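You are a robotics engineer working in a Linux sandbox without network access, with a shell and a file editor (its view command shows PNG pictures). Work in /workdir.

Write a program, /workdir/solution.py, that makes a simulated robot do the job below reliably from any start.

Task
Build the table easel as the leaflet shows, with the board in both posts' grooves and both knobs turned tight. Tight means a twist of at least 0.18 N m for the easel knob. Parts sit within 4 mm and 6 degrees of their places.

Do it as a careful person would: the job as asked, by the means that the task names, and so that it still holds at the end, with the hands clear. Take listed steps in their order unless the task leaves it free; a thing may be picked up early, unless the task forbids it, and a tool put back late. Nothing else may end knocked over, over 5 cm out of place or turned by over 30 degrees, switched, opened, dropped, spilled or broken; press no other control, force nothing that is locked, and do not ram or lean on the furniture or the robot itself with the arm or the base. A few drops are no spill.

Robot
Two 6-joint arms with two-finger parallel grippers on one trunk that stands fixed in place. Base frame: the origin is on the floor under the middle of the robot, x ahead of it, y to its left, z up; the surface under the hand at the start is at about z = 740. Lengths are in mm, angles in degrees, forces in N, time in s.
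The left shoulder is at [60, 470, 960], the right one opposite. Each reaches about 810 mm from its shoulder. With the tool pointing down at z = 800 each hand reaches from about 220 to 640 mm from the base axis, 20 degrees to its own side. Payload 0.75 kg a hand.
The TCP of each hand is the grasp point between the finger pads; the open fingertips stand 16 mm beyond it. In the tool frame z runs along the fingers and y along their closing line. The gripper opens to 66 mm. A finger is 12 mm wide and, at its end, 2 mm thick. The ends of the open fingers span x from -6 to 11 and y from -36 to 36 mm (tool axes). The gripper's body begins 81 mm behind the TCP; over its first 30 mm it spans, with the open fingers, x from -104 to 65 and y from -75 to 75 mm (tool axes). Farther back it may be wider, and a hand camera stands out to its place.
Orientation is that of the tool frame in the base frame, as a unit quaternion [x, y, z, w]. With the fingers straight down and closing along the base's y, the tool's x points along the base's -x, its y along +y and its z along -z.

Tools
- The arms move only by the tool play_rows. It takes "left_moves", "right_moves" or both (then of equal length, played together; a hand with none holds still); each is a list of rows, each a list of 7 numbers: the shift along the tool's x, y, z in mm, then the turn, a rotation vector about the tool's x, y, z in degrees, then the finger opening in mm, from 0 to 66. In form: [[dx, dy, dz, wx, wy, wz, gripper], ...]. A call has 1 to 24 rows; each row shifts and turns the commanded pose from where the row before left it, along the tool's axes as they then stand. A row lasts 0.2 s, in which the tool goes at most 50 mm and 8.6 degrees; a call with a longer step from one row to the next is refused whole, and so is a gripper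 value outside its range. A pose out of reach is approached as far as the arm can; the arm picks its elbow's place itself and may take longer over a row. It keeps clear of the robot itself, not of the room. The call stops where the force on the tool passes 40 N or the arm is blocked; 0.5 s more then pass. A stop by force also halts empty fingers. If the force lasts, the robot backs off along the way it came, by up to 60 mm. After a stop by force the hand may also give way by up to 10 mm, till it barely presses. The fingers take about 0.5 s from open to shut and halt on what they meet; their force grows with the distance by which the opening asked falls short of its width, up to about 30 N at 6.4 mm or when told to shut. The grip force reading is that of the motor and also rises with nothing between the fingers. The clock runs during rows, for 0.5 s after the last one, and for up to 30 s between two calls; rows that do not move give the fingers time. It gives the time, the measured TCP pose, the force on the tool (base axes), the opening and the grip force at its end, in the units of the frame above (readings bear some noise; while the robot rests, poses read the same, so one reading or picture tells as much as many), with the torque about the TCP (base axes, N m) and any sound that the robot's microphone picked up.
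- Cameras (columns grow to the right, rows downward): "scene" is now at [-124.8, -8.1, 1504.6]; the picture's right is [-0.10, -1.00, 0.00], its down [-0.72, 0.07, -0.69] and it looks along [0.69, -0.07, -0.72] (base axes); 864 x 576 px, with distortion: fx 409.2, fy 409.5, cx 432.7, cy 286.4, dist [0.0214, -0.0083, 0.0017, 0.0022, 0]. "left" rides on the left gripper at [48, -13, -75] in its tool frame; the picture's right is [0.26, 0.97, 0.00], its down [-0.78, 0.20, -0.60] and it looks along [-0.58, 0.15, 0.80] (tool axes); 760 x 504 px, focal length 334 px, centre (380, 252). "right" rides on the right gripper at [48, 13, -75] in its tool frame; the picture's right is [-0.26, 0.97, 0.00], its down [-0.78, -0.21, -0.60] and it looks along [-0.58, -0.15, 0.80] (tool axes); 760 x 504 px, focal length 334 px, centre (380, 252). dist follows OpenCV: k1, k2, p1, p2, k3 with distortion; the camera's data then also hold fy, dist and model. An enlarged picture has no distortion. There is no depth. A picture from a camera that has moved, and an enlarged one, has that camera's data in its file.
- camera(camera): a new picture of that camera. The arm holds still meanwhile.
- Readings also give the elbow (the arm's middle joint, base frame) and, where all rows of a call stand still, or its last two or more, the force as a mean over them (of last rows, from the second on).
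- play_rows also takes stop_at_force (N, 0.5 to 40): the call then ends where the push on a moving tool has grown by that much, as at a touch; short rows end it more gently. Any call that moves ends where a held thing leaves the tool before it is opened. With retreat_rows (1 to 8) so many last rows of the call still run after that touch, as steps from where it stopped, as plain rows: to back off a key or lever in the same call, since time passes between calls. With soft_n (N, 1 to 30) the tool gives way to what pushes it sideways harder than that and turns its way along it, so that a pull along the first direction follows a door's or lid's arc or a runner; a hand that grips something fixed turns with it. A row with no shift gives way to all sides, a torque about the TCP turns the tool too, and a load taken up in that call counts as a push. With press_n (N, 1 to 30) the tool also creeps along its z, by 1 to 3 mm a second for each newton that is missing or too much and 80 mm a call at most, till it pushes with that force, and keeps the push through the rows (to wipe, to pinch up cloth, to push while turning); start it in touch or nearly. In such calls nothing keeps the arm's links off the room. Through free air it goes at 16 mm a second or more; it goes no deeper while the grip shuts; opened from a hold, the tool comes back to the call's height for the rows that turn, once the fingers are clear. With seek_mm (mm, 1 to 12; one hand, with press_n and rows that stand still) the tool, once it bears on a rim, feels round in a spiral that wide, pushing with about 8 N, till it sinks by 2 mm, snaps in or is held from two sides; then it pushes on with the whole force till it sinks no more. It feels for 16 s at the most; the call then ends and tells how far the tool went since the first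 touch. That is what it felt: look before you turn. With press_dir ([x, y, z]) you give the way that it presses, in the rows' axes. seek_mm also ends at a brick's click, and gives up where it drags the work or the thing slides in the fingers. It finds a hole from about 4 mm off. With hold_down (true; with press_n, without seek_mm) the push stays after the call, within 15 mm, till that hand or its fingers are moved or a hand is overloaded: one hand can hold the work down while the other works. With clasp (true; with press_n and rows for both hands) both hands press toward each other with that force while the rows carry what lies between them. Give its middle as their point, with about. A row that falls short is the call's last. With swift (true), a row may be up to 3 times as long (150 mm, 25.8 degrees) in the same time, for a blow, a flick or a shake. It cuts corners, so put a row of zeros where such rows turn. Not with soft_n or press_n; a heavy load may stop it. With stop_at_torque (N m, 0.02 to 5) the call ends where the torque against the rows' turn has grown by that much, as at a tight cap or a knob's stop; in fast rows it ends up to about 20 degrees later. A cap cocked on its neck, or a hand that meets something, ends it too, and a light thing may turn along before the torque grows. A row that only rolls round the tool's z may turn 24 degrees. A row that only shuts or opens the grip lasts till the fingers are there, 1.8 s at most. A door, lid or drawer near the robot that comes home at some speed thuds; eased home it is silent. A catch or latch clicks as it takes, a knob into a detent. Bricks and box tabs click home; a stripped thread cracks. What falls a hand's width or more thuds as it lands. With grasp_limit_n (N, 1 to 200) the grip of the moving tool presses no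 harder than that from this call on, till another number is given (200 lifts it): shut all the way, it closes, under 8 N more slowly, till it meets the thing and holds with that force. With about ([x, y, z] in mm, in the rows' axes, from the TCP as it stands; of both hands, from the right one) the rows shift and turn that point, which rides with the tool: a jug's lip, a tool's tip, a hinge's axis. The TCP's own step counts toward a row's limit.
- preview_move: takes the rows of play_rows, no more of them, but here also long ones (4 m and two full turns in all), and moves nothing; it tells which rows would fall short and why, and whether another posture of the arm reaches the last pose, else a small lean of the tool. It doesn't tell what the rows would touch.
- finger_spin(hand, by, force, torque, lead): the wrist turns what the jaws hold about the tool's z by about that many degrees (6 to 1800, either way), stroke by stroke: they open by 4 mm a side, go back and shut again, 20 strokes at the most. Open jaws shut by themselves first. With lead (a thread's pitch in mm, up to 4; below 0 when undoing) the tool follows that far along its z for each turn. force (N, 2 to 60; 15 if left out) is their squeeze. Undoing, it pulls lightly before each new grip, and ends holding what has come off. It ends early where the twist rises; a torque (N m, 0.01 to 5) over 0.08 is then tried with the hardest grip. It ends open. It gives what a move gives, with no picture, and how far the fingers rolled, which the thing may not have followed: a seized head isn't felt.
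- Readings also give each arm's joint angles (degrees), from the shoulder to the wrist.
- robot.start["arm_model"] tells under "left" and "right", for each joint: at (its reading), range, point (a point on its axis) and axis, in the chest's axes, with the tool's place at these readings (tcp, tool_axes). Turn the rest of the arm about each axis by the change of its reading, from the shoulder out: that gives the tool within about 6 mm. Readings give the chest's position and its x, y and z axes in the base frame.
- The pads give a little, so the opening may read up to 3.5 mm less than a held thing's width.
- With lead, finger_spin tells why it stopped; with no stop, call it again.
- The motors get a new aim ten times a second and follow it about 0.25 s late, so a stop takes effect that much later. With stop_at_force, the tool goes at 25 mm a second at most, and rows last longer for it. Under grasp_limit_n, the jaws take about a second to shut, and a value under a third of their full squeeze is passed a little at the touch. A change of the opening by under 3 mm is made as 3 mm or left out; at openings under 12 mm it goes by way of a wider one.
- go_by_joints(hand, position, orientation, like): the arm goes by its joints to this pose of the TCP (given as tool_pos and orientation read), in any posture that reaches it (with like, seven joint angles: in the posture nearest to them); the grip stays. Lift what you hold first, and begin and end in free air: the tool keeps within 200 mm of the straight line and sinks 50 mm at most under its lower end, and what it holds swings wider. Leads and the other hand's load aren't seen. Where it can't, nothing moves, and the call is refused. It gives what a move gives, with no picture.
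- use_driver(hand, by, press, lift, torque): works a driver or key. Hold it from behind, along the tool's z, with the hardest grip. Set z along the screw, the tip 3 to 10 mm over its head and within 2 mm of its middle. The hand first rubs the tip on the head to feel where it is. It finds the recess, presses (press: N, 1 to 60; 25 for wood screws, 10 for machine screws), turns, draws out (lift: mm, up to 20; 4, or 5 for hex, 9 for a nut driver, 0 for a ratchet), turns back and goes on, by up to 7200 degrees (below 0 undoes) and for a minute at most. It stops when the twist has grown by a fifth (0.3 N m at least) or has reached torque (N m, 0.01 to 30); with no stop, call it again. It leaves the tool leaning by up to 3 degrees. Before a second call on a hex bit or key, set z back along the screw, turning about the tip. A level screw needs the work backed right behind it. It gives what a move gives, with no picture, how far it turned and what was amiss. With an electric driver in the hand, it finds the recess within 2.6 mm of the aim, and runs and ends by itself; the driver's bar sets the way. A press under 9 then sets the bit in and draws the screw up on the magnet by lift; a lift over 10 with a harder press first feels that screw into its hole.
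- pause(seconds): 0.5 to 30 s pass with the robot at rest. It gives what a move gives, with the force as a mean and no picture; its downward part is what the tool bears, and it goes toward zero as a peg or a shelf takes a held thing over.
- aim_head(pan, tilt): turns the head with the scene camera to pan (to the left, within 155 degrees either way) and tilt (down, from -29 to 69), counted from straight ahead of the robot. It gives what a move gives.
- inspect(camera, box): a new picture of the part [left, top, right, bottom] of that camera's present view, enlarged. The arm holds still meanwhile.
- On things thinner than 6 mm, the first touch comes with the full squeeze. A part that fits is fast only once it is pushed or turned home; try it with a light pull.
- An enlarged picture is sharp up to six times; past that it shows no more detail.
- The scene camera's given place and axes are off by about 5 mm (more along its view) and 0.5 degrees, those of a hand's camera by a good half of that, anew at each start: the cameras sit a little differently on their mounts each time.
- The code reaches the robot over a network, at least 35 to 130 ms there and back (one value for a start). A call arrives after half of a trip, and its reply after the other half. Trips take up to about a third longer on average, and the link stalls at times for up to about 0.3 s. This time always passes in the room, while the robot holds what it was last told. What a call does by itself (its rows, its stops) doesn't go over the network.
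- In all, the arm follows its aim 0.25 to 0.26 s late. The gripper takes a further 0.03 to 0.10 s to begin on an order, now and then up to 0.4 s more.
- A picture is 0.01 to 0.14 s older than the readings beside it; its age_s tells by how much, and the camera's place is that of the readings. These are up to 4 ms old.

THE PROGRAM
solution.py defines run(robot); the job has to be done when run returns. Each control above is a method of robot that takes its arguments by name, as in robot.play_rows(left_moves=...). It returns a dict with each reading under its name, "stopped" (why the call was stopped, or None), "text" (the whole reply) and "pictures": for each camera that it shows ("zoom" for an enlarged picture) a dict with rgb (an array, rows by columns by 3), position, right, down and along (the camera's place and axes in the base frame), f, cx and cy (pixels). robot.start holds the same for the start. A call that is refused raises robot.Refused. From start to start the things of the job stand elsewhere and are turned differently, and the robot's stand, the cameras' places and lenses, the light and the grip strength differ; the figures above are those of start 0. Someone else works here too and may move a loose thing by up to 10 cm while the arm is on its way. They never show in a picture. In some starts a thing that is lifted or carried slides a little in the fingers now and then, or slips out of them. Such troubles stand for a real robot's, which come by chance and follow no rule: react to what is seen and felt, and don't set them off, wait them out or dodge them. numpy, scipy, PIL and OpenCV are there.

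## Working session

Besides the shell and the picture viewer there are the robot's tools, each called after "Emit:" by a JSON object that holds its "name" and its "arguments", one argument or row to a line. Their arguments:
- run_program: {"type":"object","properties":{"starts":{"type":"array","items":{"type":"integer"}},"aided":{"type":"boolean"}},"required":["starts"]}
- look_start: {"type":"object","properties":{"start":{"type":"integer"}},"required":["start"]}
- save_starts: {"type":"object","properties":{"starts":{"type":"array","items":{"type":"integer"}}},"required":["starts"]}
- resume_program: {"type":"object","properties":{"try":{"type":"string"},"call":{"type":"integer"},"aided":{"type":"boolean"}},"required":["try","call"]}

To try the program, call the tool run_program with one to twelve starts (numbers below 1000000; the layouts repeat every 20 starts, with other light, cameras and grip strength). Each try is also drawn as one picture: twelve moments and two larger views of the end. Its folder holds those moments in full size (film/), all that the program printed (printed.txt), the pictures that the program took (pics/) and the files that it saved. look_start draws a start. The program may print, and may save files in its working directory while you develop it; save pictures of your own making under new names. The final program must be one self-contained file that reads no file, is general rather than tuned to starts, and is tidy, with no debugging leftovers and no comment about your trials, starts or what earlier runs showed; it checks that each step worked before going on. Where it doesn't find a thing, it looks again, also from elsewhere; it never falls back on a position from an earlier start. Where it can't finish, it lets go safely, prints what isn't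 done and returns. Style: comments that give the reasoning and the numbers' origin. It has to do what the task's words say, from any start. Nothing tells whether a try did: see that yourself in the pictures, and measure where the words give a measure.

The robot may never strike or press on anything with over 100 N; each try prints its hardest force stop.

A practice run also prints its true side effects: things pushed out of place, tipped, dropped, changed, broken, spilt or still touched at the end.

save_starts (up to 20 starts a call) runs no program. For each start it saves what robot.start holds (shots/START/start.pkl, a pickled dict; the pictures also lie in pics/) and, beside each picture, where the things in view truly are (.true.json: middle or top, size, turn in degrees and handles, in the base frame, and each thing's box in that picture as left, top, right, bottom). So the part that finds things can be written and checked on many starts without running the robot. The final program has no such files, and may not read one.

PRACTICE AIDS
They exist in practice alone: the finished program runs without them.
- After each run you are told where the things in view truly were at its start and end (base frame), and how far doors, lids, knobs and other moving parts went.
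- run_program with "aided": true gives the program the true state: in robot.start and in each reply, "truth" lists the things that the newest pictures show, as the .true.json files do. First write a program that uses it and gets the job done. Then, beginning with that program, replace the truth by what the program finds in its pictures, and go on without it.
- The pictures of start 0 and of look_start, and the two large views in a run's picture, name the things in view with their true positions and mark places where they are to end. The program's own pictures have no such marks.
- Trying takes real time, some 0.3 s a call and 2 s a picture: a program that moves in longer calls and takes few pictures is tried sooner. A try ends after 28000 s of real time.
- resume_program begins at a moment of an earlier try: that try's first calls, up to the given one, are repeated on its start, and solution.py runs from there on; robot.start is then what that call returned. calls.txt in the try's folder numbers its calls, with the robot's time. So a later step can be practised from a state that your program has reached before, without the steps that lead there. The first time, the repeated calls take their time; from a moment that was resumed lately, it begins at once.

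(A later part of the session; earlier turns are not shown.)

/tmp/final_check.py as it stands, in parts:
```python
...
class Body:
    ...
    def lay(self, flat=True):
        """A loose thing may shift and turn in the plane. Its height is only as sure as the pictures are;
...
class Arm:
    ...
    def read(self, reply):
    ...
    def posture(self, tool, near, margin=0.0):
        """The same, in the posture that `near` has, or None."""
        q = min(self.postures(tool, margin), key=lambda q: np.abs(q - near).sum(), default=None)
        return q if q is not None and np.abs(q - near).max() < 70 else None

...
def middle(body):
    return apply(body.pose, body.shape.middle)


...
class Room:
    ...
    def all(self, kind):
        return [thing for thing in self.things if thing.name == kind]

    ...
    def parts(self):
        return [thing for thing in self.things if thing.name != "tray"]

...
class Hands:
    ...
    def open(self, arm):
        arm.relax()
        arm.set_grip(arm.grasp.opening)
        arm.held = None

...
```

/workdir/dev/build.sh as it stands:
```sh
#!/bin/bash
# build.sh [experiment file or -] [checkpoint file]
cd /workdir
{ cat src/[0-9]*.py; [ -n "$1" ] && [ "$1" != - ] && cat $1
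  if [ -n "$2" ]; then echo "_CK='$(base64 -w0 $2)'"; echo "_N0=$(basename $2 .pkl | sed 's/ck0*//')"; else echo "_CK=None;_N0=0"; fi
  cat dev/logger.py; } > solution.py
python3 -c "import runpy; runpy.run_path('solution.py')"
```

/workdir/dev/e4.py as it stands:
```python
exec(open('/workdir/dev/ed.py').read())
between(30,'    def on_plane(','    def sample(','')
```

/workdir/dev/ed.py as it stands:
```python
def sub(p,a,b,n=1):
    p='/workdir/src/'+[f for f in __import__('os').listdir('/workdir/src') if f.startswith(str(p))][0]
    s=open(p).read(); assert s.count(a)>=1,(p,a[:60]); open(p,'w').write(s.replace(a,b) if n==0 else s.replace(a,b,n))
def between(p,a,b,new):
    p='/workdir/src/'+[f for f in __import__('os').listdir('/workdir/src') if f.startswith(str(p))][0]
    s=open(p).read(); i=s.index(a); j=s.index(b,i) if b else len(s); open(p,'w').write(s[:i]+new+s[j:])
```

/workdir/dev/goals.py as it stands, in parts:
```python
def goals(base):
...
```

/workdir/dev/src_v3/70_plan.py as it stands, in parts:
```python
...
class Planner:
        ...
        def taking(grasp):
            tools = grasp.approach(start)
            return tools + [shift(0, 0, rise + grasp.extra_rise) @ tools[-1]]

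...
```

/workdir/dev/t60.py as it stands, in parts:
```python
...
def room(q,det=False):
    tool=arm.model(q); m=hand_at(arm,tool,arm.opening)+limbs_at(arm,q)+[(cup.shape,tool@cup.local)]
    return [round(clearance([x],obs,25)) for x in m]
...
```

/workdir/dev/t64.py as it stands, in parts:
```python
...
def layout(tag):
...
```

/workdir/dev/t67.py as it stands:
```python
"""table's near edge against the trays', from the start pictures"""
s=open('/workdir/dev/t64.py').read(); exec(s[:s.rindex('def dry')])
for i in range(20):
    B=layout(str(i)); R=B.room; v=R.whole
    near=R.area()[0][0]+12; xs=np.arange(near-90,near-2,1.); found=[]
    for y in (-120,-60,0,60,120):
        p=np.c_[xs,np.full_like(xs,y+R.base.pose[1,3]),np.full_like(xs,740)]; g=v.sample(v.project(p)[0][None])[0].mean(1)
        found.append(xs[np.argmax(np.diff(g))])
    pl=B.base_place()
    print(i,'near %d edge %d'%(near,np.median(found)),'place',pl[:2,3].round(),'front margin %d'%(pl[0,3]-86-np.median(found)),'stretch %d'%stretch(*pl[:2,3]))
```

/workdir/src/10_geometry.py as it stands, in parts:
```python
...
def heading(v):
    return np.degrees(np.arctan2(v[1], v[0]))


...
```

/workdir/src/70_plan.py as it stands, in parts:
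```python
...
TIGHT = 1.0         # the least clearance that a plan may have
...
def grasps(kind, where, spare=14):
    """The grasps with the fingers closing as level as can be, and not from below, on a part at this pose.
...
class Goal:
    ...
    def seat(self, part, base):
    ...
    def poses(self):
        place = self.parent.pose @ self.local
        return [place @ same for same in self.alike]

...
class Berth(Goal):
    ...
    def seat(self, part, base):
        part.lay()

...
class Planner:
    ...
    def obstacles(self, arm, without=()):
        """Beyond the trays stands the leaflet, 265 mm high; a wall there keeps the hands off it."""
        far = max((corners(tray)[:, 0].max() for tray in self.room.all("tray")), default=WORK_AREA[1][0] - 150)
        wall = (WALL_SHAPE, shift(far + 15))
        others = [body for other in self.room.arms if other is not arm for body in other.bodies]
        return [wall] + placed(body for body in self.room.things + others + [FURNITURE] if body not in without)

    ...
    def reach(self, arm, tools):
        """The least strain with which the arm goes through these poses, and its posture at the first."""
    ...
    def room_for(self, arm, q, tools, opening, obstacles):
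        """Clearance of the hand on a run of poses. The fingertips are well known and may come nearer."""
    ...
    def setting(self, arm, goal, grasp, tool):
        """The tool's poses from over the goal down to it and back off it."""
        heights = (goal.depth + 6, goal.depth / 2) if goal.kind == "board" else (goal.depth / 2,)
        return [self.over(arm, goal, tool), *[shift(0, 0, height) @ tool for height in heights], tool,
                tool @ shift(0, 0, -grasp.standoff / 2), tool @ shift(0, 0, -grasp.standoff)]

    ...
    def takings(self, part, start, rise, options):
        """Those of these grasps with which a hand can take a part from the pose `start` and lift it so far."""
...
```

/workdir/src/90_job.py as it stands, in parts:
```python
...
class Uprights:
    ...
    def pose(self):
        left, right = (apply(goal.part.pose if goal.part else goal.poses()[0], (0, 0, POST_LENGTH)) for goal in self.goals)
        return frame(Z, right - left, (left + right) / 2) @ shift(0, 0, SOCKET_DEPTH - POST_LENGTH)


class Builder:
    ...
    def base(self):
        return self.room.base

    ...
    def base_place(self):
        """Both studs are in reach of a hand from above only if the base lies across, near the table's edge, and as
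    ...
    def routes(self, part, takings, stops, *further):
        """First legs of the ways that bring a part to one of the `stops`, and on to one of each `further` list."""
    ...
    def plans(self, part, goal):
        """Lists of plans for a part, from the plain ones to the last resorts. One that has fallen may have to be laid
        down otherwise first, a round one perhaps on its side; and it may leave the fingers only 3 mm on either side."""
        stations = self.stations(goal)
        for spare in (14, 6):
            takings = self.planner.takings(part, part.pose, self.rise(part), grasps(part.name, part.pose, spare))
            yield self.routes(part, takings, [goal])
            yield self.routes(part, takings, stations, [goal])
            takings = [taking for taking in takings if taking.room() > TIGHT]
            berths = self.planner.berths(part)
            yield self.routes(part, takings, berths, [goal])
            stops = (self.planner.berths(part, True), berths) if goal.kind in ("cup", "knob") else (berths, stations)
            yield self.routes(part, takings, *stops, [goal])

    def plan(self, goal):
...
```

```bash
cd /workdir; sed -i 's/R=B.room; v=R.whole/Q=B.room; v=Q.whole/; s/R\.area/Q.area/; s/y+R\.base/y+Q.base/' dev/t67.py; export OMP_NUM_THREADS=1; python3 -u dev/t67.py;  (python3 -u dev/t64.py 0 13 4 5 10 3 16 18 11 14 2 9 1 6 15 19 7 17 > dev/o1.txt 2>&1 &) ; (python3 -u dev/t64.py r1 r4 r5 r6 r7 r8 r9 r10 r11 r12 r13 r14 r15 r16 r17 r18 > dev/o2.txt 2>&1 &) ; sleep 520; cat dev/o1.txt dev/o2.txt
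```

```text
0 near 264 edge 223 place [344. -49.] front margin 35 stretch 0
1 near 262 edge 232 place [342.   0.] front margin 24 stretch 0
2 near 275 edge 233 place [355. -26.] front margin 36 stretch 0
3 near 267 edge 228 place [347.   0.] front margin 33 stretch 0
4 near 263 edge 228 place [343.  -8.] front margin 29 stretch 0
5 near 271 edge 225 place [352. -14.] front margin 40 stretch 0
6 near 262 edge 228 place [343.  28.] front margin 28 stretch 0
7 near 229 edge 213 place [309. -31.] front margin 10 stretch 0
8 near 257 edge 222 place [337.  20.] front margin 29 stretch 0
9 near 303 edge 227 place [383.   0.] front margin 70 stretch 0
10 near 320 edge 279 place [400.   0.] front margin 35 stretch 0
11 near 265 edge 224 place [346. -37.] front margin 35 stretch 0
12 near 325 edge 279 place [405.  18.] front margin 40 stretch 0
13 near 257 edge 229 place [338. -24.] front margin 22 stretch 0
14 near 264 edge 223 place [344.  -0.] front margin 35 stretch 0
15 near 258 edge 226 place [339.   0.] front margin 26 stretch 0
16 near 321 edge 284 place [402.   0.] front margin 31 stretch 0
17 near 279 edge 219 place [351.  71.] front margin 44 stretch 0
18 near 322 edge 281 place [402.   0.] front margin 35 stretch 0
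19 near 276 edge 229 place [357.  24.] front margin 41 stretch 0
0 base [418. -96.] -92 -1-> [345. -47.] fo:l9 fo:l5 ro:r2 po:r6(48s) po:r7>sock,r1 bo:l24 ra:r4 kn:r2,sl56 kn:r0,sr82 cu:l10 cu:l4 shove 169s
13 base [445. -27.] 8 -1-> [334. -27.] fo:l8 fo:l5 ro:r2 po:r4 po:r7>sock,r1 bo:l18 ra:r4 kn:r3,sl66 kn:r0,sr80 cu:l9>left(72s),r5 cu:l4 shove 189s
4 base [447. -62.] -99 -1-> [341. -12.] fo:l7 fo:l5 ro:r2 po:r4 po:r7>sock,r1 bo:l18 ra:r5 kn:r3,sl68 kn:r0,sr75 cu:l9(47s) cu:l4 shove 125s
r1 base [502. -77.] -4 -2-> [381. -47.] fo:l13 fo:l6 ro:r2 po:r6 po:r7>sock,r1 bo:FAIL ra:r5 kn:r3,sl45 kn:r0,sr76 cu:l7 cu:l4 shove 121s
r4 base [462. 104.] 178 -2-> [343.  87.] fo:l6 fo:l6 ro:r6 po:r10 po:r10>sock,r1 bo:l16 ra:r7 kn:r5,sl89 kn:r0,sr42 cu:l4(64s) cu:l4(64s) shove 228s
```

```bash
cd /workdir; cat > dev/t68.py <<'EOF'
s=open('/workdir/dev/t64.py').read(); exec(s[:s.rindex('def dry')])
B=layout(sys.argv[1]); Q=B.room; P=B.planner
for t in Q.parts(): t.lay()
B.base.pose=B.base_place()
for g in B.goals[:5]:
    part=[x for x in Q.all(g.kind) if not x.seat][0]; part.pose=g.poses()[0]; g.seat(part,B.base)
board=Q.all('board')[0]
print('base',B.base.pose[:2,3],'board',middle(board),heading(board.pose[:3,0]),[(t.pose[:2,3].round(),round(heading(t.pose[:3,0]))) for t in Q.all('tray')],[middle(c).round() for c in Q.all('cup')])
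tk=P.takings(board,board.pose,30,grasps('board',board.pose)); good=[t for t in tk if t.room()>TIGHT]
print(len(tk),len(good),Counter((t.arm.hand,t.grasp.edge) for t in good))
goal=B.goals[5]; res=[]
for t in tk:
    for end in goal.poses():
        tool=end@t.grasp.local
        if tool[2,2]<0.1:
            c,q=P.reach(t.arm,P.setting(t.arm,goal,t.grasp,tool))
            if q is not None:
                res.append((t.cost+c,t.room(),P.room_for(t.arm,q,P.setting(t.arm,goal,t.grasp,tool),t.grasp.opening,P.obstacles(t.arm,[board])),t.grasp.rim[0],t.grasp.slope,tool[:3,2],t.posture.round(),q.round()))
print(len(res))
for r in sorted(res,key=lambda r:-min(r[1],r[2]))[:12]: print(np.round(r[:5],1),*r[5:])
EOF
OMP_NUM_THREADS=1 timeout 500 python3 -u dev/t68.py r1; tail -n +4 dev/o1.txt; tail -n +3 dev/o2.txt
```

```text
base [383.07 -45.22] board [567.56 228.19 758.  ] -96.58661330125739 [(array([508., 234.]), -7), (array([ 515., -391.]), -1)] [array([425., 345., 771.]), array([417., 273., 771.])]
550 19 Counter({('left', -1): 19})
160
[23.4 -1.  10.   0.  37. ] [ 0.   -0.59 -0.81] [-49.  41.  97.  73.  66. -17.] [ -50.   40.   26.  -22.   85. -142.]
[20.8 -1.  -1.5 14.  33. ] [ 0.   -0.59 -0.81] [ -51.   42.   97. -105.  -67.  -22.] [-49.  37.  31. -22.  84.  39.]
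[23.6  3.2 -1.5 14.  37. ] [ 0.   -0.59 -0.81] [ -50.   42.   96. -108.  -66.  -17.] [-49.  37.  31. -22.  84.  39.]
[23.  -1.8  4.9 28.  37. ] [ 0.   -0.59 -0.81] [ -51.   43.   93. -110.  -67.  -15.] [-48.  32.  39. -23.  81.  42.]
[28.7 -1.  -2.1  0.  33. ] [ 0.   -0.59 -0.81] [ -49.   41.  100. -103.  -66.  -24.] [-50.  46.  14. -22.  91.  35.]
[31.5  3.2 -2.1  0.  37. ] [ 0.   -0.59 -0.81] [ -49.   40.   98. -107.  -65.  -18.] [-50.  46.  14. -22.  91.  35.]
[19.2 -2.5  9.7 28.  33. ] [ 0.   -0.59 -0.81] [-52.  44.  93.  74.  70. -20.] [ -48.   30.   43.  -23.   79. -137.]
[20.4 -2.8  4.9 28.  33. ] [ 0.   -0.59 -0.81] [ -52.   43.   94. -106.  -68.  -21.] [-48.  32.  39. -23.  81.  42.]
[17.4 -2.9  9.7 28.  30. ] [ 0.   -0.59 -0.81] [-53.  44.  94.  76.  71. -24.] [ -48.   30.   43.  -23.   79. -137.]
[ 24.   -3.5   4.6 -28.   30. ] [ 0.   -0.71 -0.71] [ -48.   44.   98. -104.  -74.  -26.] [-51.  40.  29. -27.  75.  40.]
[18.9 -4.1 -1.5 14.  30. ] [ 0.   -0.59 -0.81] [ -51.   42.   98. -102.  -68.  -27.] [-49.  37.  31. -22.  84.  39.]
[26.7 -4.1 -2.1  0.  30. ] [ 0.   -0.59 -0.81] [ -50.   41.  101. -101.  -67.  -28.] [-50.  46.  14. -22.  91.  35.]
r5 base [479.  72.] -91 -1-> [356.  68.] fo:l6 fo:l5 ro:r5 po:r13 po:r15>sock,r1 bo:l17 ra:r7 kn:r5,sl85 kn:r0,sr41 cu:l3 cu:l3(59s) shove 158s
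```

```bash
cd /workdir; python3 - <<'EOF'
exec(open('/workdir/dev/ed.py').read())
sub(90,'''        down otherwise first, a round one perhaps on its side; and it may leave the fingers only 3 mm on either side."""''',
'''        down otherwise first, a round one perhaps on its side; and it may leave the fingers only 3 mm on either side.
        At the very last the hand gives up 3 mm of the margin that it keeps in taking it."""''')
sub(90,'''            takings = [taking for taking in takings if taking.room() > TIGHT]
            berths = self.planner.berths(part)
            yield self.routes(part, takings, berths, [goal])
            stops = (self.planner.berths(part, True), berths) if goal.kind in ("cup", "knob") else (berths, stations)
            yield self.routes(part, takings, *stops, [goal])
''','''            roomy = [taking for taking in takings if taking.room() > TIGHT]
            berths = self.planner.berths(part)
            yield self.routes(part, roomy, berths, [goal])
            stops = (self.planner.berths(part, True), berths) if goal.kind in ("cup", "knob") else (berths, stations)
            yield self.routes(part, roomy, *stops, [goal])
        takings = [taking._replace(room=lambda room=taking.room: room() + 3) for taking in takings]
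        yield self.routes(part, takings, [goal])
        yield self.routes(part, takings, stations, [goal])
''')
EOF
OMP_NUM_THREADS=1 timeout 500 python3 -u dev/t64.py r1; tail -n +4 dev/o1.txt; tail -n +3 dev/o2.txt; dev/build.sh -
```

```text
r1 base [502. -77.] -4 -2-> [381. -47.] fo:l13 fo:l6 ro:r2 po:r6 po:r7>sock,r1 bo:l27 ra:r5 kn:r3,sl45 kn:r0,sr76 cu:l7 cu:l4 shove 125s
5 base [379. -62.] -87 -1-> [355.  -9.] fo:l8 fo:l7 ro:r2 po:r4 po:r7>sock,r1 bo:l19 ra:r5 kn:r4,sl65 kn:r0,sr72 cu:l8 cu:l4 shove 92s
r5 base [479.  72.] -91 -1-> [356.  68.] fo:l6 fo:l5 ro:r5 po:r13 po:r15>sock,r1 bo:l17 ra:r7 kn:r5,sl85 kn:r0,sr41 cu:l3 cu:l3(59s) shove 158s
r6 base [383. -15.] 78 -2-> [344.  -7.] fo:l7 fo:l5 ro:r2 po:r4 po:r7>sock,r1 bo:l17 ra:r5 kn:r3,sl73 kn:r0,sr74 cu:l7 cu:l4 shove 113s
```

Emit:
{"name": "run_program", "arguments": {
  "starts": [300,303,304,305,307,308,310,313,315,316,317,318],
  "aided": true
}}

```text
start 300: the program ran to its end; ended at 1270 s after 814 calls; force stops 0; side effects: none; picture: runs/028_start300/film.png
truly, at the start (base frame, mm): easel base middle [418.0, -96.0, 755.0], turned -93.0 degrees; roll fork middle [348.0, 205.0, 750.0], turned -91.0 degrees; grooved post middle [462.0, -314.0, 755.0], turned -51.0 degrees; water cup middle [355.0, 338.0, 771.0], turned -95.0 degrees; roll fork middle [342.0, 138.0, 750.0], turned -98.0 degrees; grooved post middle [462.0, -368.0, 755.0], turned -51.0 degrees; water cup middle [349.0, 266.0, 771.0], turned -95.0 degrees; easel board middle [501.0, 225.0, 758.0], turned -95.0 degrees; easel rail middle [462.0, -426.0, 750.0], turned 1.0 degrees; paper roll middle [458.0, -504.0, 767.0], turned 1.0 degrees; easel knob middle [309.0, -349.0, 754.0], turned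 91.0 degrees; easel knob middle [310.0, -429.0, 754.0], turned 91.0 degrees; easel tray middle [441.0, 230.0, 748.0], turned -95.0 degrees; easel tray middle [432.0, -418.0, 752.0], turned -89.0 degrees; leaflet middle [758.0, -142.0, 873.0], turned -85.0 degrees
truly, at the end (base frame, mm): easel base middle [344.0, -47.0, 755.0], turned -90.0 degrees; grooved post middle [343.0, 53.0, 849.0], turned -91.0 degrees; water cup middle [291.0, -129.0, 775.0], turned -29.0 degrees; grooved post middle [344.0, -146.0, 849.0], turned 89.0 degrees; water cup middle [291.0, 36.0, 775.0], turned 125.0 degrees; easel board middle [343.0, -46.0, 848.0], turned 90.0 degrees; easel rail middle [344.0, -47.0, 934.0], turned -90.0 degrees; easel knob middle [344.0, -146.0, 950.0], turned 85.0 degrees; easel knob middle [343.0, 53.0, 950.0], turned -41.0 degrees; easel tray middle [432.0, -418.0, 752.0], turned -89.0 degrees
The easel is built.
calls 806 wall 2312 s

start 303: the program ran to its end; ended at 1387 s after 893 calls; force stops 0; side effects: none; picture: runs/028_start303/film.png
truly, at the start (base frame, mm): easel base middle [393.0, -9.0, 755.0], turned 80.0 degrees; roll fork middle [362.0, 300.0, 750.0], turned -86.0 degrees; grooved post middle [487.0, -226.0, 755.0], turned -65.0 degrees; water cup middle [359.0, 433.0, 771.0], turned -90.0 degrees; roll fork middle [361.0, 232.0, 750.0], turned -93.0 degrees; grooved post middle [482.0, -280.0, 755.0], turned -65.0 degrees; water cup middle [358.0, 361.0, 771.0], turned -90.0 degrees; easel board middle [513.0, 332.0, 758.0], turned -90.0 degrees; easel rail middle [475.0, -337.0, 750.0], turned -6.0 degrees; paper roll middle [463.0, -414.0, 767.0], turned -6.0 degrees; easel knob middle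 [331.0, -245.0, 754.0], turned 84.0 degrees; easel knob middle [301.0, -400.0, 754.0], turned -180.0 degrees; easel tray middle [453.0, 332.0, 748.0], turned -90.0 degrees; easel tray middle [446.0, -326.0, 752.0], turned -96.0 degrees
truly, at the end (base frame, mm): easel base middle [348.0, 5.0, 755.0], turned -90.0 degrees; grooved post middle [349.0, -95.0, 849.0], turned 90.0 degrees; water cup middle [295.0, 86.0, 775.0], turned 88.0 degrees; grooved post middle [347.0, 105.0, 849.0], turned -90.0 degrees; water cup middle [295.0, -78.0, 775.0], turned 86.0 degrees; easel board middle [348.0, 5.0, 848.0], turned 90.0 degrees; easel rail middle [348.0, 5.0, 934.0], turned -89.0 degrees; easel knob middle [349.0, -95.0, 950.0], turned 142.0 degrees; easel knob middle [347.0, 104.0, 950.0], turned 77.0 degrees; easel tray middle [446.0, -326.0, 752.0], turned -96.0 degrees; easel tray middle [445.0, 334.0, 748.0], turned -91.0 degrees
The easel is built.
calls 885 wall 2394 s

start 304: the program ran to its end; ended at 1234 s after 821 calls; force stops 0; side effects: none; picture: runs/028_start304/film.png
truly, at the start (base frame, mm): easel base middle [447.0, -62.0, 755.0], turned -100.0 degrees; roll fork middle [344.0, 240.0, 750.0], turned -84.0 degrees; grooved post middle [479.0, -258.0, 755.0], turned -53.0 degrees; water cup middle [335.0, 373.0, 771.0], turned -88.0 degrees; roll fork middle [346.0, 172.0, 750.0], turned -91.0 degrees; grooved post middle [478.0, -312.0, 755.0], turned -53.0 degrees; water cup middle [338.0, 301.0, 771.0], turned -88.0 degrees; easel board middle [493.0, 278.0, 758.0], turned -88.0 degrees; easel rail middle [476.0, -370.0, 750.0], turned -1.0 degrees; paper roll middle [470.0, -448.0, 767.0], turned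 -1.0 degrees; easel knob middle [323.0, -298.0, 754.0], turned -161.0 degrees; easel knob middle [324.0, -369.0, 754.0], turned 89.0 degrees; easel tray middle [433.0, 276.0, 748.0], turned -88.0 degrees
truly, at the end (base frame, mm): easel base middle [342.0, -8.0, 755.0], turned -91.0 degrees; grooved post middle [343.0, 92.0, 849.0], turned -90.0 degrees; water cup middle [290.0, 74.0, 775.0], turned 92.0 degrees; grooved post middle [341.0, -108.0, 849.0], turned 89.0 degrees; water cup middle [288.0, -89.0, 775.0], turned 115.0 degrees; easel board middle [341.0, -7.0, 848.0], turned 89.0 degrees; easel rail middle [342.0, -8.0, 934.0], turned 89.0 degrees; easel knob middle [341.0, -108.0, 950.0], turned 76.0 degrees; easel knob middle [343.0, 92.0, 950.0], turned -42.0 degrees; easel tray middle [446.0, -361.0, 752.0], turned -91.0 degrees; easel tray middle [424.0, 276.0, 748.0], turned -89.0 degrees
The easel is built.
calls 813 wall 2188 s

start 305: the program ran to its end; ended at 1441 s after 882 calls; force stops 0; side effects: none; picture: runs/028_start305/film.png
truly, at the start (base frame, mm): easel base middle [379.0, -62.0, 755.0], turned -88.0 degrees; roll fork middle [351.0, 236.0, 750.0], turned -89.0 degrees; grooved post middle [472.0, -258.0, 755.0], turned -61.0 degrees; water cup middle [353.0, 369.0, 771.0], turned -93.0 degrees; roll fork middle [348.0, 168.0, 750.0], turned -96.0 degrees; grooved post middle [471.0, -312.0, 755.0], turned -61.0 degrees; water cup middle [350.0, 297.0, 771.0], turned -93.0 degrees; easel board middle [504.0, 262.0, 758.0], turned -93.0 degrees; easel rail middle [469.0, -370.0, 750.0], turned -1.0 degrees; paper roll middle [462.0, -448.0, 767.0], turned -1.0 degrees; easel knob middle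 [318.0, -289.0, 754.0], turned 89.0 degrees; easel knob middle [301.0, -456.0, 754.0], turned -79.0 degrees; easel tray middle [444.0, 265.0, 748.0], turned -93.0 degrees; easel tray middle [439.0, -361.0, 752.0], turned -91.0 degrees
truly, at the end (base frame, mm): easel base middle [347.0, -13.0, 755.0], turned -91.0 degrees; grooved post middle [349.0, 87.0, 849.0], turned -91.0 degrees; water cup middle [293.0, -94.0, 775.0], turned -4.0 degrees; grooved post middle [346.0, -113.0, 849.0], turned 89.0 degrees; water cup middle [296.0, 69.0, 775.0], turned 132.0 degrees; easel board middle [347.0, -12.0, 848.0], turned 89.0 degrees; easel rail middle [348.0, -13.0, 934.0], turned -91.0 degrees; easel knob middle [346.0, -112.0, 951.0], turned 124.0 degrees; easel knob middle [349.0, 87.0, 950.0], turned 166.0 degrees; easel tray middle [439.0, -361.0, 752.0], turned -91.0 degrees
The easel is built.
calls 874 wall 2608 s

start 307: the program ran to its end; ended at 1244 s after 833 calls; force stops 0; side effects: none; picture: runs/028_start307/film.png
truly, at the start (base frame, mm): easel base middle [405.0, -83.0, 755.0], turned -4.0 degrees; roll fork middle [324.0, 222.0, 750.0], turned -81.0 degrees; grooved post middle [433.0, -262.0, 755.0], turned -59.0 degrees; water cup middle [309.0, 354.0, 771.0], turned -85.0 degrees; roll fork middle [329.0, 154.0, 750.0], turned -88.0 degrees; grooved post middle [432.0, -315.0, 755.0], turned -59.0 degrees; water cup middle [315.0, 282.0, 771.0], turned -85.0 degrees; easel board middle [472.0, 266.0, 758.0], turned -85.0 degrees; easel rail middle [429.0, -373.0, 750.0], turned -2.0 degrees; paper roll middle [421.0, -451.0, 767.0], turned -2.0 degrees; easel knob middle [279.0, -291.0, 754.0], turned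 88.0 degrees; easel knob middle [268.0, -424.0, 754.0], turned -77.0 degrees; easel tray middle [412.0, 261.0, 748.0], turned -85.0 degrees; easel tray middle [399.0, -364.0, 752.0], turned -92.0 degrees; leaflet middle [703.0, -104.0, 873.0], turned -90.0 degrees
truly, at the end (base frame, mm): easel base middle [311.0, -28.0, 755.0], turned -90.0 degrees; grooved post middle [312.0, 72.0, 849.0], turned -91.0 degrees; water cup middle [258.0, -109.0, 775.0], turned 117.0 degrees; grooved post middle [311.0, -128.0, 849.0], turned 89.0 degrees; water cup middle [259.0, 54.0, 775.0], turned 120.0 degrees; easel board middle [311.0, -27.0, 848.0], turned 90.0 degrees; easel rail middle [312.0, -27.0, 934.0], turned 90.0 degrees; easel knob middle [311.0, -128.0, 950.0], turned 135.0 degrees; easel knob middle [312.0, 72.0, 950.0], turned -164.0 degrees; easel tray middle [399.0, -364.0, 752.0], turned -92.0 degrees; easel tray middle [410.0, 262.0, 748.0], turned -86.0 degrees
The easel is built.
calls 827 wall 2110 s

start 308: the program ran to its end; ended at 730 s after 479 calls; force stops 0; side effects: none; picture: runs/028_start308/film.png
truly, at the start (base frame, mm): easel base middle [453.0, 44.0, 755.0], turned -168.0 degrees; roll fork middle [346.0, 347.0, 750.0], turned -81.0 degrees; grooved post middle [479.0, -163.0, 755.0], turned -61.0 degrees; water cup middle [331.0, 479.0, 771.0], turned -85.0 degrees; roll fork middle [353.0, 279.0, 750.0], turned -88.0 degrees; grooved post middle [476.0, -217.0, 755.0], turned -61.0 degrees; water cup middle [337.0, 407.0, 771.0], turned -85.0 degrees; easel board middle [494.0, 393.0, 758.0], turned -85.0 degrees; easel rail middle [476.0, -289.0, 750.0], turned 168.0 degrees; paper roll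 middle [463.0, -353.0, 767.0], turned -3.0 degrees; easel knob middle [325.0, -189.0, 754.0], turned 87.0 degrees; easel knob middle [316.0, -321.0, 754.0], turned -36.0 degrees; easel tray middle [434.0, 388.0, 748.0], turned -85.0 degrees; easel tray middle [443.0, -266.0, 752.0], turned -93.0 degrees; leaflet middle [764.0, 68.0, 873.0], turned -94.0 degrees
truly, at the end (base frame, mm): easel base middle [344.0, 25.0, 755.0], turned -89.0 degrees; roll fork middle [399.0, -67.0, 782.0], turned -179.0 degrees; grooved post middle [345.0, -75.0, 849.0], turned 91.0 degrees; water cup middle [337.0, 480.0, 771.0], turned -85.0 degrees; roll fork middle [397.0, 117.0, 782.0], turned -179.0 degrees; grooved post middle [342.0, 125.0, 849.0], turned -89.0 degrees; water cup middle [344.0, 409.0, 771.0], turned -85.0 degrees; easel board middle [577.0, 134.0, 742.0], turned -4.0 degrees; easel rail middle [476.0, -289.0, 750.0], turned 168.0 degrees; paper roll middle [399.0, 21.0, 803.0], turned -89.0 degrees; easel knob middle [325.0, -189.0, 754.0], turned 87.0 degrees; easel knob middle [316.0, -321.0, 754.0], turned -36.0 degrees; easel tray middle [441.0, 389.0, 748.0], turned -85.0 degrees; easel tray middle [443.0, -266.0, 752.0], turned -93.0 degrees
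Not done: board, rail, left knob, right knob, right cup, left cup. Last trouble: no hand can bring a board to its place.
calls 469 wall 1321 s

start 310: the program ran to its end; ended at 1372 s after 884 calls; force stops 0; side effects: none; picture: runs/028_start310/film.png
truly, at the start (base frame, mm): easel base middle [502.0, -8.0, 755.0], turned 13.0 degrees; roll fork middle [409.0, 270.0, 750.0], turned -81.0 degrees; grooved post middle [525.0, -213.0, 755.0], turned -52.0 degrees; water cup middle [393.0, 402.0, 771.0], turned -85.0 degrees; roll fork middle [415.0, 203.0, 750.0], turned -88.0 degrees; grooved post middle [525.0, -267.0, 755.0], turned -52.0 degrees; water cup middle [399.0, 330.0, 771.0], turned -85.0 degrees; easel board middle [556.0, 316.0, 758.0], turned -85.0 degrees; easel rail middle [523.0, -325.0, 750.0], turned 0.0 degrees; paper roll middle [517.0, -403.0, 767.0], turned 0.0 degrees; easel knob middle [372.0, -245.0, 754.0], turned 90.0 degrees; easel knob middle [371.0, -325.0, 754.0], turned 90.0 degrees; easel tray middle [497.0, 311.0, 748.0], turned -85.0 degrees; easel tray middle [493.0, -316.0, 752.0], turned -90.0 degrees
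truly, at the end (base frame, mm): easel base middle [401.0, -1.0, 755.0], turned -90.0 degrees; grooved post middle [400.0, -101.0, 849.0], turned 90.0 degrees; water cup middle [349.0, 81.0, 775.0], turned 142.0 degrees; grooved post middle [402.0, 99.0, 849.0], turned -90.0 degrees; water cup middle [348.0, -82.0, 775.0], turned 117.0 degrees; easel board middle [402.0, 0.0, 848.0], turned 90.0 degrees; easel rail middle [402.0, -2.0, 934.0], turned 89.0 degrees; easel knob middle [400.0, -101.0, 950.0], turned 21.0 degrees; easel knob middle [402.0, 99.0, 950.0], turned -40.0 degrees; easel tray middle [493.0, -316.0, 752.0], turned -90.0 degrees; easel tray middle [493.0, 309.0, 748.0], turned -85.0 degrees
The easel is built.
calls 877 wall 2282 s

start 313: the program ran to its end; ended at 1753 s after 1100 calls; force stops 1, the hardest at 40 N; side effects: none; picture: runs/028_start313/film.png
truly, at the start (base frame, mm): easel base middle [445.0, -27.0, 755.0], turned 9.0 degrees; roll fork middle [352.0, 228.0, 750.0], turned -80.0 degrees; grooved post middle [466.0, -266.0, 755.0], turned -54.0 degrees; water cup middle [334.0, 360.0, 771.0], turned -84.0 degrees; roll fork middle [359.0, 161.0, 750.0], turned -87.0 degrees; grooved post middle [463.0, -320.0, 755.0], turned -54.0 degrees; water cup middle [341.0, 288.0, 771.0], turned -84.0 degrees; easel board middle [498.0, 277.0, 758.0], turned -84.0 degrees; easel rail middle [460.0, -378.0, 750.0], turned -3.0 degrees; paper roll middle [451.0, -456.0, 767.0], turned -3.0 degrees; easel knob middle [312.0, -293.0, 754.0], turned 87.0 degrees; easel knob middle [308.0, -373.0, 754.0], turned 87.0 degrees; easel tray middle [439.0, 270.0, 748.0], turned -84.0 degrees; easel tray middle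 [430.0, -369.0, 752.0], turned -93.0 degrees
truly, at the end (base frame, mm): easel base middle [341.0, -25.0, 755.0], turned -91.0 degrees; grooved post middle [340.0, -125.0, 849.0], turned 88.0 degrees; water cup middle [288.0, -106.0, 775.0], turned 141.0 degrees; grooved post middle [343.0, 76.0, 849.0], turned -91.0 degrees; water cup middle [289.0, 58.0, 775.0], turned 142.0 degrees; easel board middle [342.0, -24.0, 848.0], turned 89.0 degrees; easel rail middle [342.0, -24.0, 934.0], turned -91.0 degrees; easel knob middle [340.0, -125.0, 950.0], turned -27.0 degrees; easel knob middle [343.0, 76.0, 950.0], turned -12.0 degrees; easel tray middle [430.0, -369.0, 752.0], turned -93.0 degrees; easel tray middle [447.0, 268.0, 748.0], turned -83.0 degrees
The easel is built.
calls 1091 wall 2875 s

start 315: the program ran to its end; ended at 1399 s after 878 calls; force stops 0; side effects: none; picture: runs/028_start315/film.png
truly, at the start (base frame, mm): easel base middle [413.0, -6.0, 755.0], turned -83.0 degrees; roll fork middle [340.0, 295.0, 750.0], turned -90.0 degrees; grooved post middle [471.0, -206.0, 755.0], turned -57.0 degrees; water cup middle [345.0, 427.0, 771.0], turned -94.0 degrees; roll fork middle [336.0, 227.0, 750.0], turned -97.0 degrees; grooved post middle [471.0, -260.0, 755.0], turned -57.0 degrees; water cup middle [340.0, 355.0, 771.0], turned -94.0 degrees; easel board middle [493.0, 318.0, 758.0], turned -94.0 degrees; easel rail middle [470.0, -318.0, 750.0], turned 0.0 degrees; paper roll middle [465.0, -396.0, 767.0], turned 0.0 degrees; easel knob middle [318.0, -240.0, 754.0], turned 90.0 degrees; easel knob middle [302.0, -373.0, 754.0], turned 117.0 degrees; easel tray middle [433.0, 321.0, 748.0], turned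 -94.0 degrees; easel tray middle [440.0, -310.0, 752.0], turned -90.0 degrees
truly, at the end (base frame, mm): easel base middle [342.0, -11.0, 755.0], turned -91.0 degrees; grooved post middle [340.0, -111.0, 849.0], turned 88.0 degrees; water cup middle [287.0, -92.0, 775.0], turned 88.0 degrees; grooved post middle [344.0, 88.0, 849.0], turned -91.0 degrees; water cup middle [291.0, 71.0, 775.0], turned 110.0 degrees; easel board middle [342.0, -11.0, 848.0], turned 89.0 degrees; easel rail middle [342.0, -12.0, 934.0], turned 89.0 degrees; easel knob middle [340.0, -111.0, 950.0], turned 138.0 degrees; easel knob middle [344.0, 88.0, 950.0], turned 17.0 degrees; easel tray middle [427.0, 322.0, 748.0], turned -94.0 degrees; easel tray middle [440.0, -310.0, 752.0], turned -90.0 degrees
The easel is built.
calls 872 wall 2332 s

start 316: the program ran to its end; ended at 1112 s after 711 calls; force stops 0; side effects: none; picture: runs/028_start316/film.png
truly, at the start (base frame, mm): easel base middle [434.0, -1.0, 755.0], turned -6.0 degrees; roll fork middle [398.0, 253.0, 750.0], turned -85.0 degrees; grooved post middle [521.0, -206.0, 755.0], turned -51.0 degrees; water cup middle [393.0, 386.0, 771.0], turned -89.0 degrees; roll fork middle [399.0, 185.0, 750.0], turned -92.0 degrees; grooved post middle [521.0, -260.0, 755.0], turned -51.0 degrees; water cup middle [393.0, 314.0, 771.0], turned -89.0 degrees; easel board middle [549.0, 288.0, 758.0], turned -89.0 degrees; easel rail middle [520.0, -318.0, 750.0], turned 0.0 degrees; paper roll middle [515.0, -396.0, 767.0], turned 0.0 degrees; easel knob middle [368.0, -240.0, 754.0], turned 90.0 degrees; easel knob middle [368.0, -320.0, 754.0], turned 90.0 degrees; easel tray middle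 [489.0, 287.0, 748.0], turned -89.0 degrees; easel tray middle [490.0, -310.0, 752.0], turned -90.0 degrees
truly, at the end (base frame, mm): easel base middle [407.0, 2.0, 755.0], turned -91.0 degrees; roll fork middle [460.0, -91.0, 782.0], turned 179.0 degrees; grooved post middle [408.0, -102.0, 849.0], turned 89.0 degrees; water cup middle [395.0, 382.0, 771.0], turned -89.0 degrees; grooved post middle [409.0, 105.0, 849.0], turned -91.0 degrees; water cup middle [397.0, 310.0, 771.0], turned -89.0 degrees; easel board middle [411.0, -4.0, 885.0], turned 89.0 degrees; easel rail middle [520.0, -318.0, 750.0], turned 0.0 degrees; paper roll middle [461.0, 1.0, 803.0], turned 89.0 degrees; easel knob middle [368.0, -240.0, 754.0], turned 90.0 degrees; easel knob middle [368.0, -320.0, 754.0], turned 90.0 degrees; easel tray middle [490.0, -310.0, 752.0], turned -90.0 degrees
Not done: board, rail, left knob, right knob, right cup, left cup. Last trouble: the fingers didn't close on the board.
calls 704 wall 2079 s

start 317: the program ran to its end; ended at 1463 s after 964 calls; force stops 0; side effects: none; picture: runs/028_start317/film.png
truly, at the start (base frame, mm): easel base middle [462.0, 83.0, 755.0], turned -93.0 degrees; roll fork middle [360.0, 391.0, 750.0], turned -90.0 degrees; grooved post middle [480.0, -106.0, 755.0], turned -57.0 degrees; water cup middle [366.0, 523.0, 771.0], turned -94.0 degrees; roll fork middle [355.0, 323.0, 750.0], turned -97.0 degrees; grooved post middle [479.0, -160.0, 755.0], turned -57.0 degrees; water cup middle [361.0, 452.0, 771.0], turned -94.0 degrees; easel board middle [513.0, 412.0, 758.0], turned -94.0 degrees; easel rail middle [478.0, -218.0, 750.0], turned 0.0 degrees; paper roll middle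 [472.0, -296.0, 767.0], turned 0.0 degrees; easel knob middle [326.0, -139.0, 754.0], turned 90.0 degrees; easel knob middle [313.0, -268.0, 754.0], turned -129.0 degrees; easel tray middle [448.0, -210.0, 752.0], turned -90.0 degrees; easel tray middle [453.0, 416.0, 748.0], turned -94.0 degrees
truly, at the end (base frame, mm): easel base middle [347.0, 68.0, 755.0], turned -91.0 degrees; grooved post middle [345.0, -32.0, 849.0], turned 89.0 degrees; water cup middle [295.0, 151.0, 775.0], turned 80.0 degrees; grooved post middle [348.0, 168.0, 849.0], turned -91.0 degrees; water cup middle [293.0, -13.0, 775.0], turned 108.0 degrees; easel board middle [347.0, 69.0, 848.0], turned 89.0 degrees; easel rail middle [347.0, 68.0, 934.0], turned 89.0 degrees; easel knob middle [348.0, 168.0, 950.0], turned -17.0 degrees; easel knob middle [345.0, -32.0, 950.0], turned 50.0 degrees; easel tray middle [448.0, 416.0, 748.0], turned -95.0 degrees
The easel is built.
calls 957 wall 2546 s

start 318: the program ran to its end; ended at 469 s after 164 calls; force stops 0; side effects: none; picture: runs/028_start318/film.png
truly, at the start (base frame, mm): easel base middle [443.0, -53.0, 755.0], turned 176.0 degrees; roll fork middle [403.0, 268.0, 750.0], turned -84.0 degrees; grooved post middle [529.0, -204.0, 755.0], turned -48.0 degrees; water cup middle [393.0, 400.0, 771.0], turned -88.0 degrees; roll fork middle [406.0, 200.0, 750.0], turned -91.0 degrees; grooved post middle [529.0, -258.0, 755.0], turned -48.0 degrees; water cup middle [396.0, 328.0, 771.0], turned -88.0 degrees; easel board middle [552.0, 306.0, 758.0], turned -88.0 degrees; easel rail middle [529.0, -316.0, 750.0], turned 1.0 degrees; paper roll middle [525.0, -394.0, 767.0], turned 1.0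 degrees; easel knob middle [376.0, -239.0, 754.0], turned 91.0 degrees; easel knob middle [367.0, -288.0, 754.0], turned 176.0 degrees; easel tray middle [499.0, -308.0, 752.0], turned -89.0 degrees; easel tray middle [492.0, 304.0, 748.0], turned -88.0 degrees
truly, at the end (base frame, mm): easel base middle [443.0, -53.0, 755.0], turned 176.0 degrees; roll fork middle [348.0, -101.0, 782.0], turned -94.0 degrees; grooved post middle [529.0, -204.0, 755.0], turned -48.0 degrees; water cup middle [393.0, 400.0, 771.0], turned -88.0 degrees; roll fork middle [406.0, 199.0, 750.0], turned -91.0 degrees; grooved post middle [529.0, -258.0, 755.0], turned -48.0 degrees; water cup middle [396.0, 328.0, 771.0], turned -88.0 degrees; easel board middle [553.0, 306.0, 758.0], turned -88.0 degrees; easel rail middle [529.0, -316.0, 750.0], turned 1.0 degrees; paper roll middle [525.0, -394.0, 767.0], turned 1.0 degrees; easel knob middle [376.0, -239.0, 754.0], turned 91.0 degrees; easel knob middle [367.0, -288.0, 754.0], turned 176.0 degrees; easel tray middle [493.0, 303.0, 748.0], turned -88.0 degrees
Not done: left fork, paper roll, left post, right post, board, rail, left knob, right knob, right cup, left cup. Last trouble: no hand can bring a fork to its place.
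calls 164 wall 1381 s
```

```bash
cd /workdir; ls; ls runs | tail -15; wc -l src/*.py; ps aux | grep t64 | head; grep -E "FAIL|NOWAY|NOSHOVE" dev/o1.txt dev/o2.txt | head -30; tail -n 5 dev/o1.txt dev/o2.txt
```

```text
dev
pics
runs
shots
solution.py
src
start0
027_start229
027_start232
027_start237
028_start300
028_start303
028_start304
028_start305
028_start307
028_start308
028_start310
028_start313
028_start315
028_start316
028_start317
028_start318
    97 src/10_geometry.py
   310 src/20_shapes.py
   350 src/30_vision.py
    61 src/40_kinematics.py
   263 src/50_arm.py
   454 src/60_eyes.py
   546 src/70_plan.py
   437 src/80_skills.py
   334 src/90_job.py
  2852 total
agent    14489  0.0  0.0   4320  2672 ?        S    01:31   0:00 grep t64
dev/o2.txt:r1 base [502. -77.] -4 -2-> [381. -47.] fo:l13 fo:l6 ro:r2 po:r6 po:r7>sock,r1 bo:FAIL ra:r5 kn:r3,sl45 kn:r0,sr76 cu:l7 cu:l4 shove 121s
dev/o2.txt:r8 base [ 470. -115.] 82 FAILDRAG -4-> [ 462. -106.] fo:FAIL fo:l14>tray,r10 ro:r2 po:r9>sock,r1 po:r15>tray,r10 bo:FAIL ra:r5 kn:r0,sr79 kn:r1,FAILSPIN cu:l15>tray(41s),NOWAY1,r16 cu:l12>tray,NOWAY1,r12 shove 317s
dev/o2.txt:r10 base [422.  70.] -178 -1-> [323.  42.] fo:l6 fo:l6 ro:r3 po:r4 po:r7>sock,r1 bo:l17 ra:r5 kn:NOWAY1,NOWAY1,r5,sl87 kn:r0,sr65 cu:l4 cu:l4 shove 87s
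dev/o2.txt:r12 base [449. -76.] -9 -1-> [384. -68.] fo:l12>left,r2 fo:l10 ro:r2 po:r6 po:r8>sock,r1 bo:FAIL ra:r5 kn:r1,sl32 kn:r0,sr77 cu:l8 cu:l3 shove 130s
==> dev/o1.txt <==
9 base [476.  -2.] -92 -1-> [380.  -2.] fo:l9 fo:l6 ro:r3 po:r5 po:r7>sock,r1 bo:l20 ra:r5 kn:r4,sl62 kn:r0,sr64 cu:l5 cu:l4 shove 83s
1 base [453. -17.] 4 -1-> [343.  -2.] fo:l7 fo:l5 ro:r2 po:r4 po:r6>sock,r1 bo:l16 ra:r5 kn:r3,sl71 kn:r0,sr72 cu:l7(46s) cu:l4 shove 136s
6 base [456.  53.] 0 -2-> [340.  27.] fo:l6 fo:l6 ro:r3 po:r4 po:r6>sock,r1 bo:l16 ra:r5 kn:r4,sl78 kn:r0,sr65 cu:l4 cu:l4(51s) shove 327s
15 base [413.  -6.] -82 -1-> [342.   1.] fo:l7 fo:l5 ro:r2 po:r4 po:r6>sock,r1 bo:l17 ra:r5 kn:r4,sl72 kn:r0,sr71 cu:l7 cu:l4 shove 79s
19 base [438.  47.] -95 -1-> [358.  28.] fo:l6 fo:l6 ro:r4 po:r5 po:r6>sock,r1 bo:l17 ra:r7 kn:r4,sl75 kn:r0,sr60 cu:l4 cu:l4 shove 75s

==> dev/o2.txt <==
r13 base [458.  81.] -100 -1-> [394.  39.] fo:l7 fo:l6 ro:r4 po:r11 po:r10>sock(65s),r1 bo:l17 ra:r7 kn:r5,sl68 kn:r0,sr45 cu:l5 cu:l3(58s) shove 202s
r14 base [434.  27.] -176 -1-> [353.   8.] fo:l7 fo:l5 ro:r3 po:r4 po:r6>sock,r1 bo:l17 ra:r5 kn:r4,sl68 kn:r0,sr67 cu:l7 cu:l4 shove 103s
r15 base [489. -20.] -178 -1-> [384. -32.] fo:l10 fo:l5 ro:r2 po:r5 po:r8>sock,r1 bo:l26 ra:r5 kn:r4,sl54 kn:r0,sr71 cu:l6(70s) cu:l4(55s) shove 213s
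r16 base [402. -81.] 171 -2-> [312. -79.] fo:l10 fo:l5 ro:r2 po:r6 po:r8>sock,r1 bo:l24 ra:r5 kn:r0,sl55 kn:r0,sr95 cu:l9>left(65s),r5 cu:l4 shove 186s
r17 base [376.  17.] -99 -1-> [320.   4.] fo:l6 fo:l6 ro:r2 po:r5 po:r7>sock,r1 bo:l16 ra:r5 kn:r4,sl78 kn:r0,sr74 cu:l6 cu:l4 shove 84s
```

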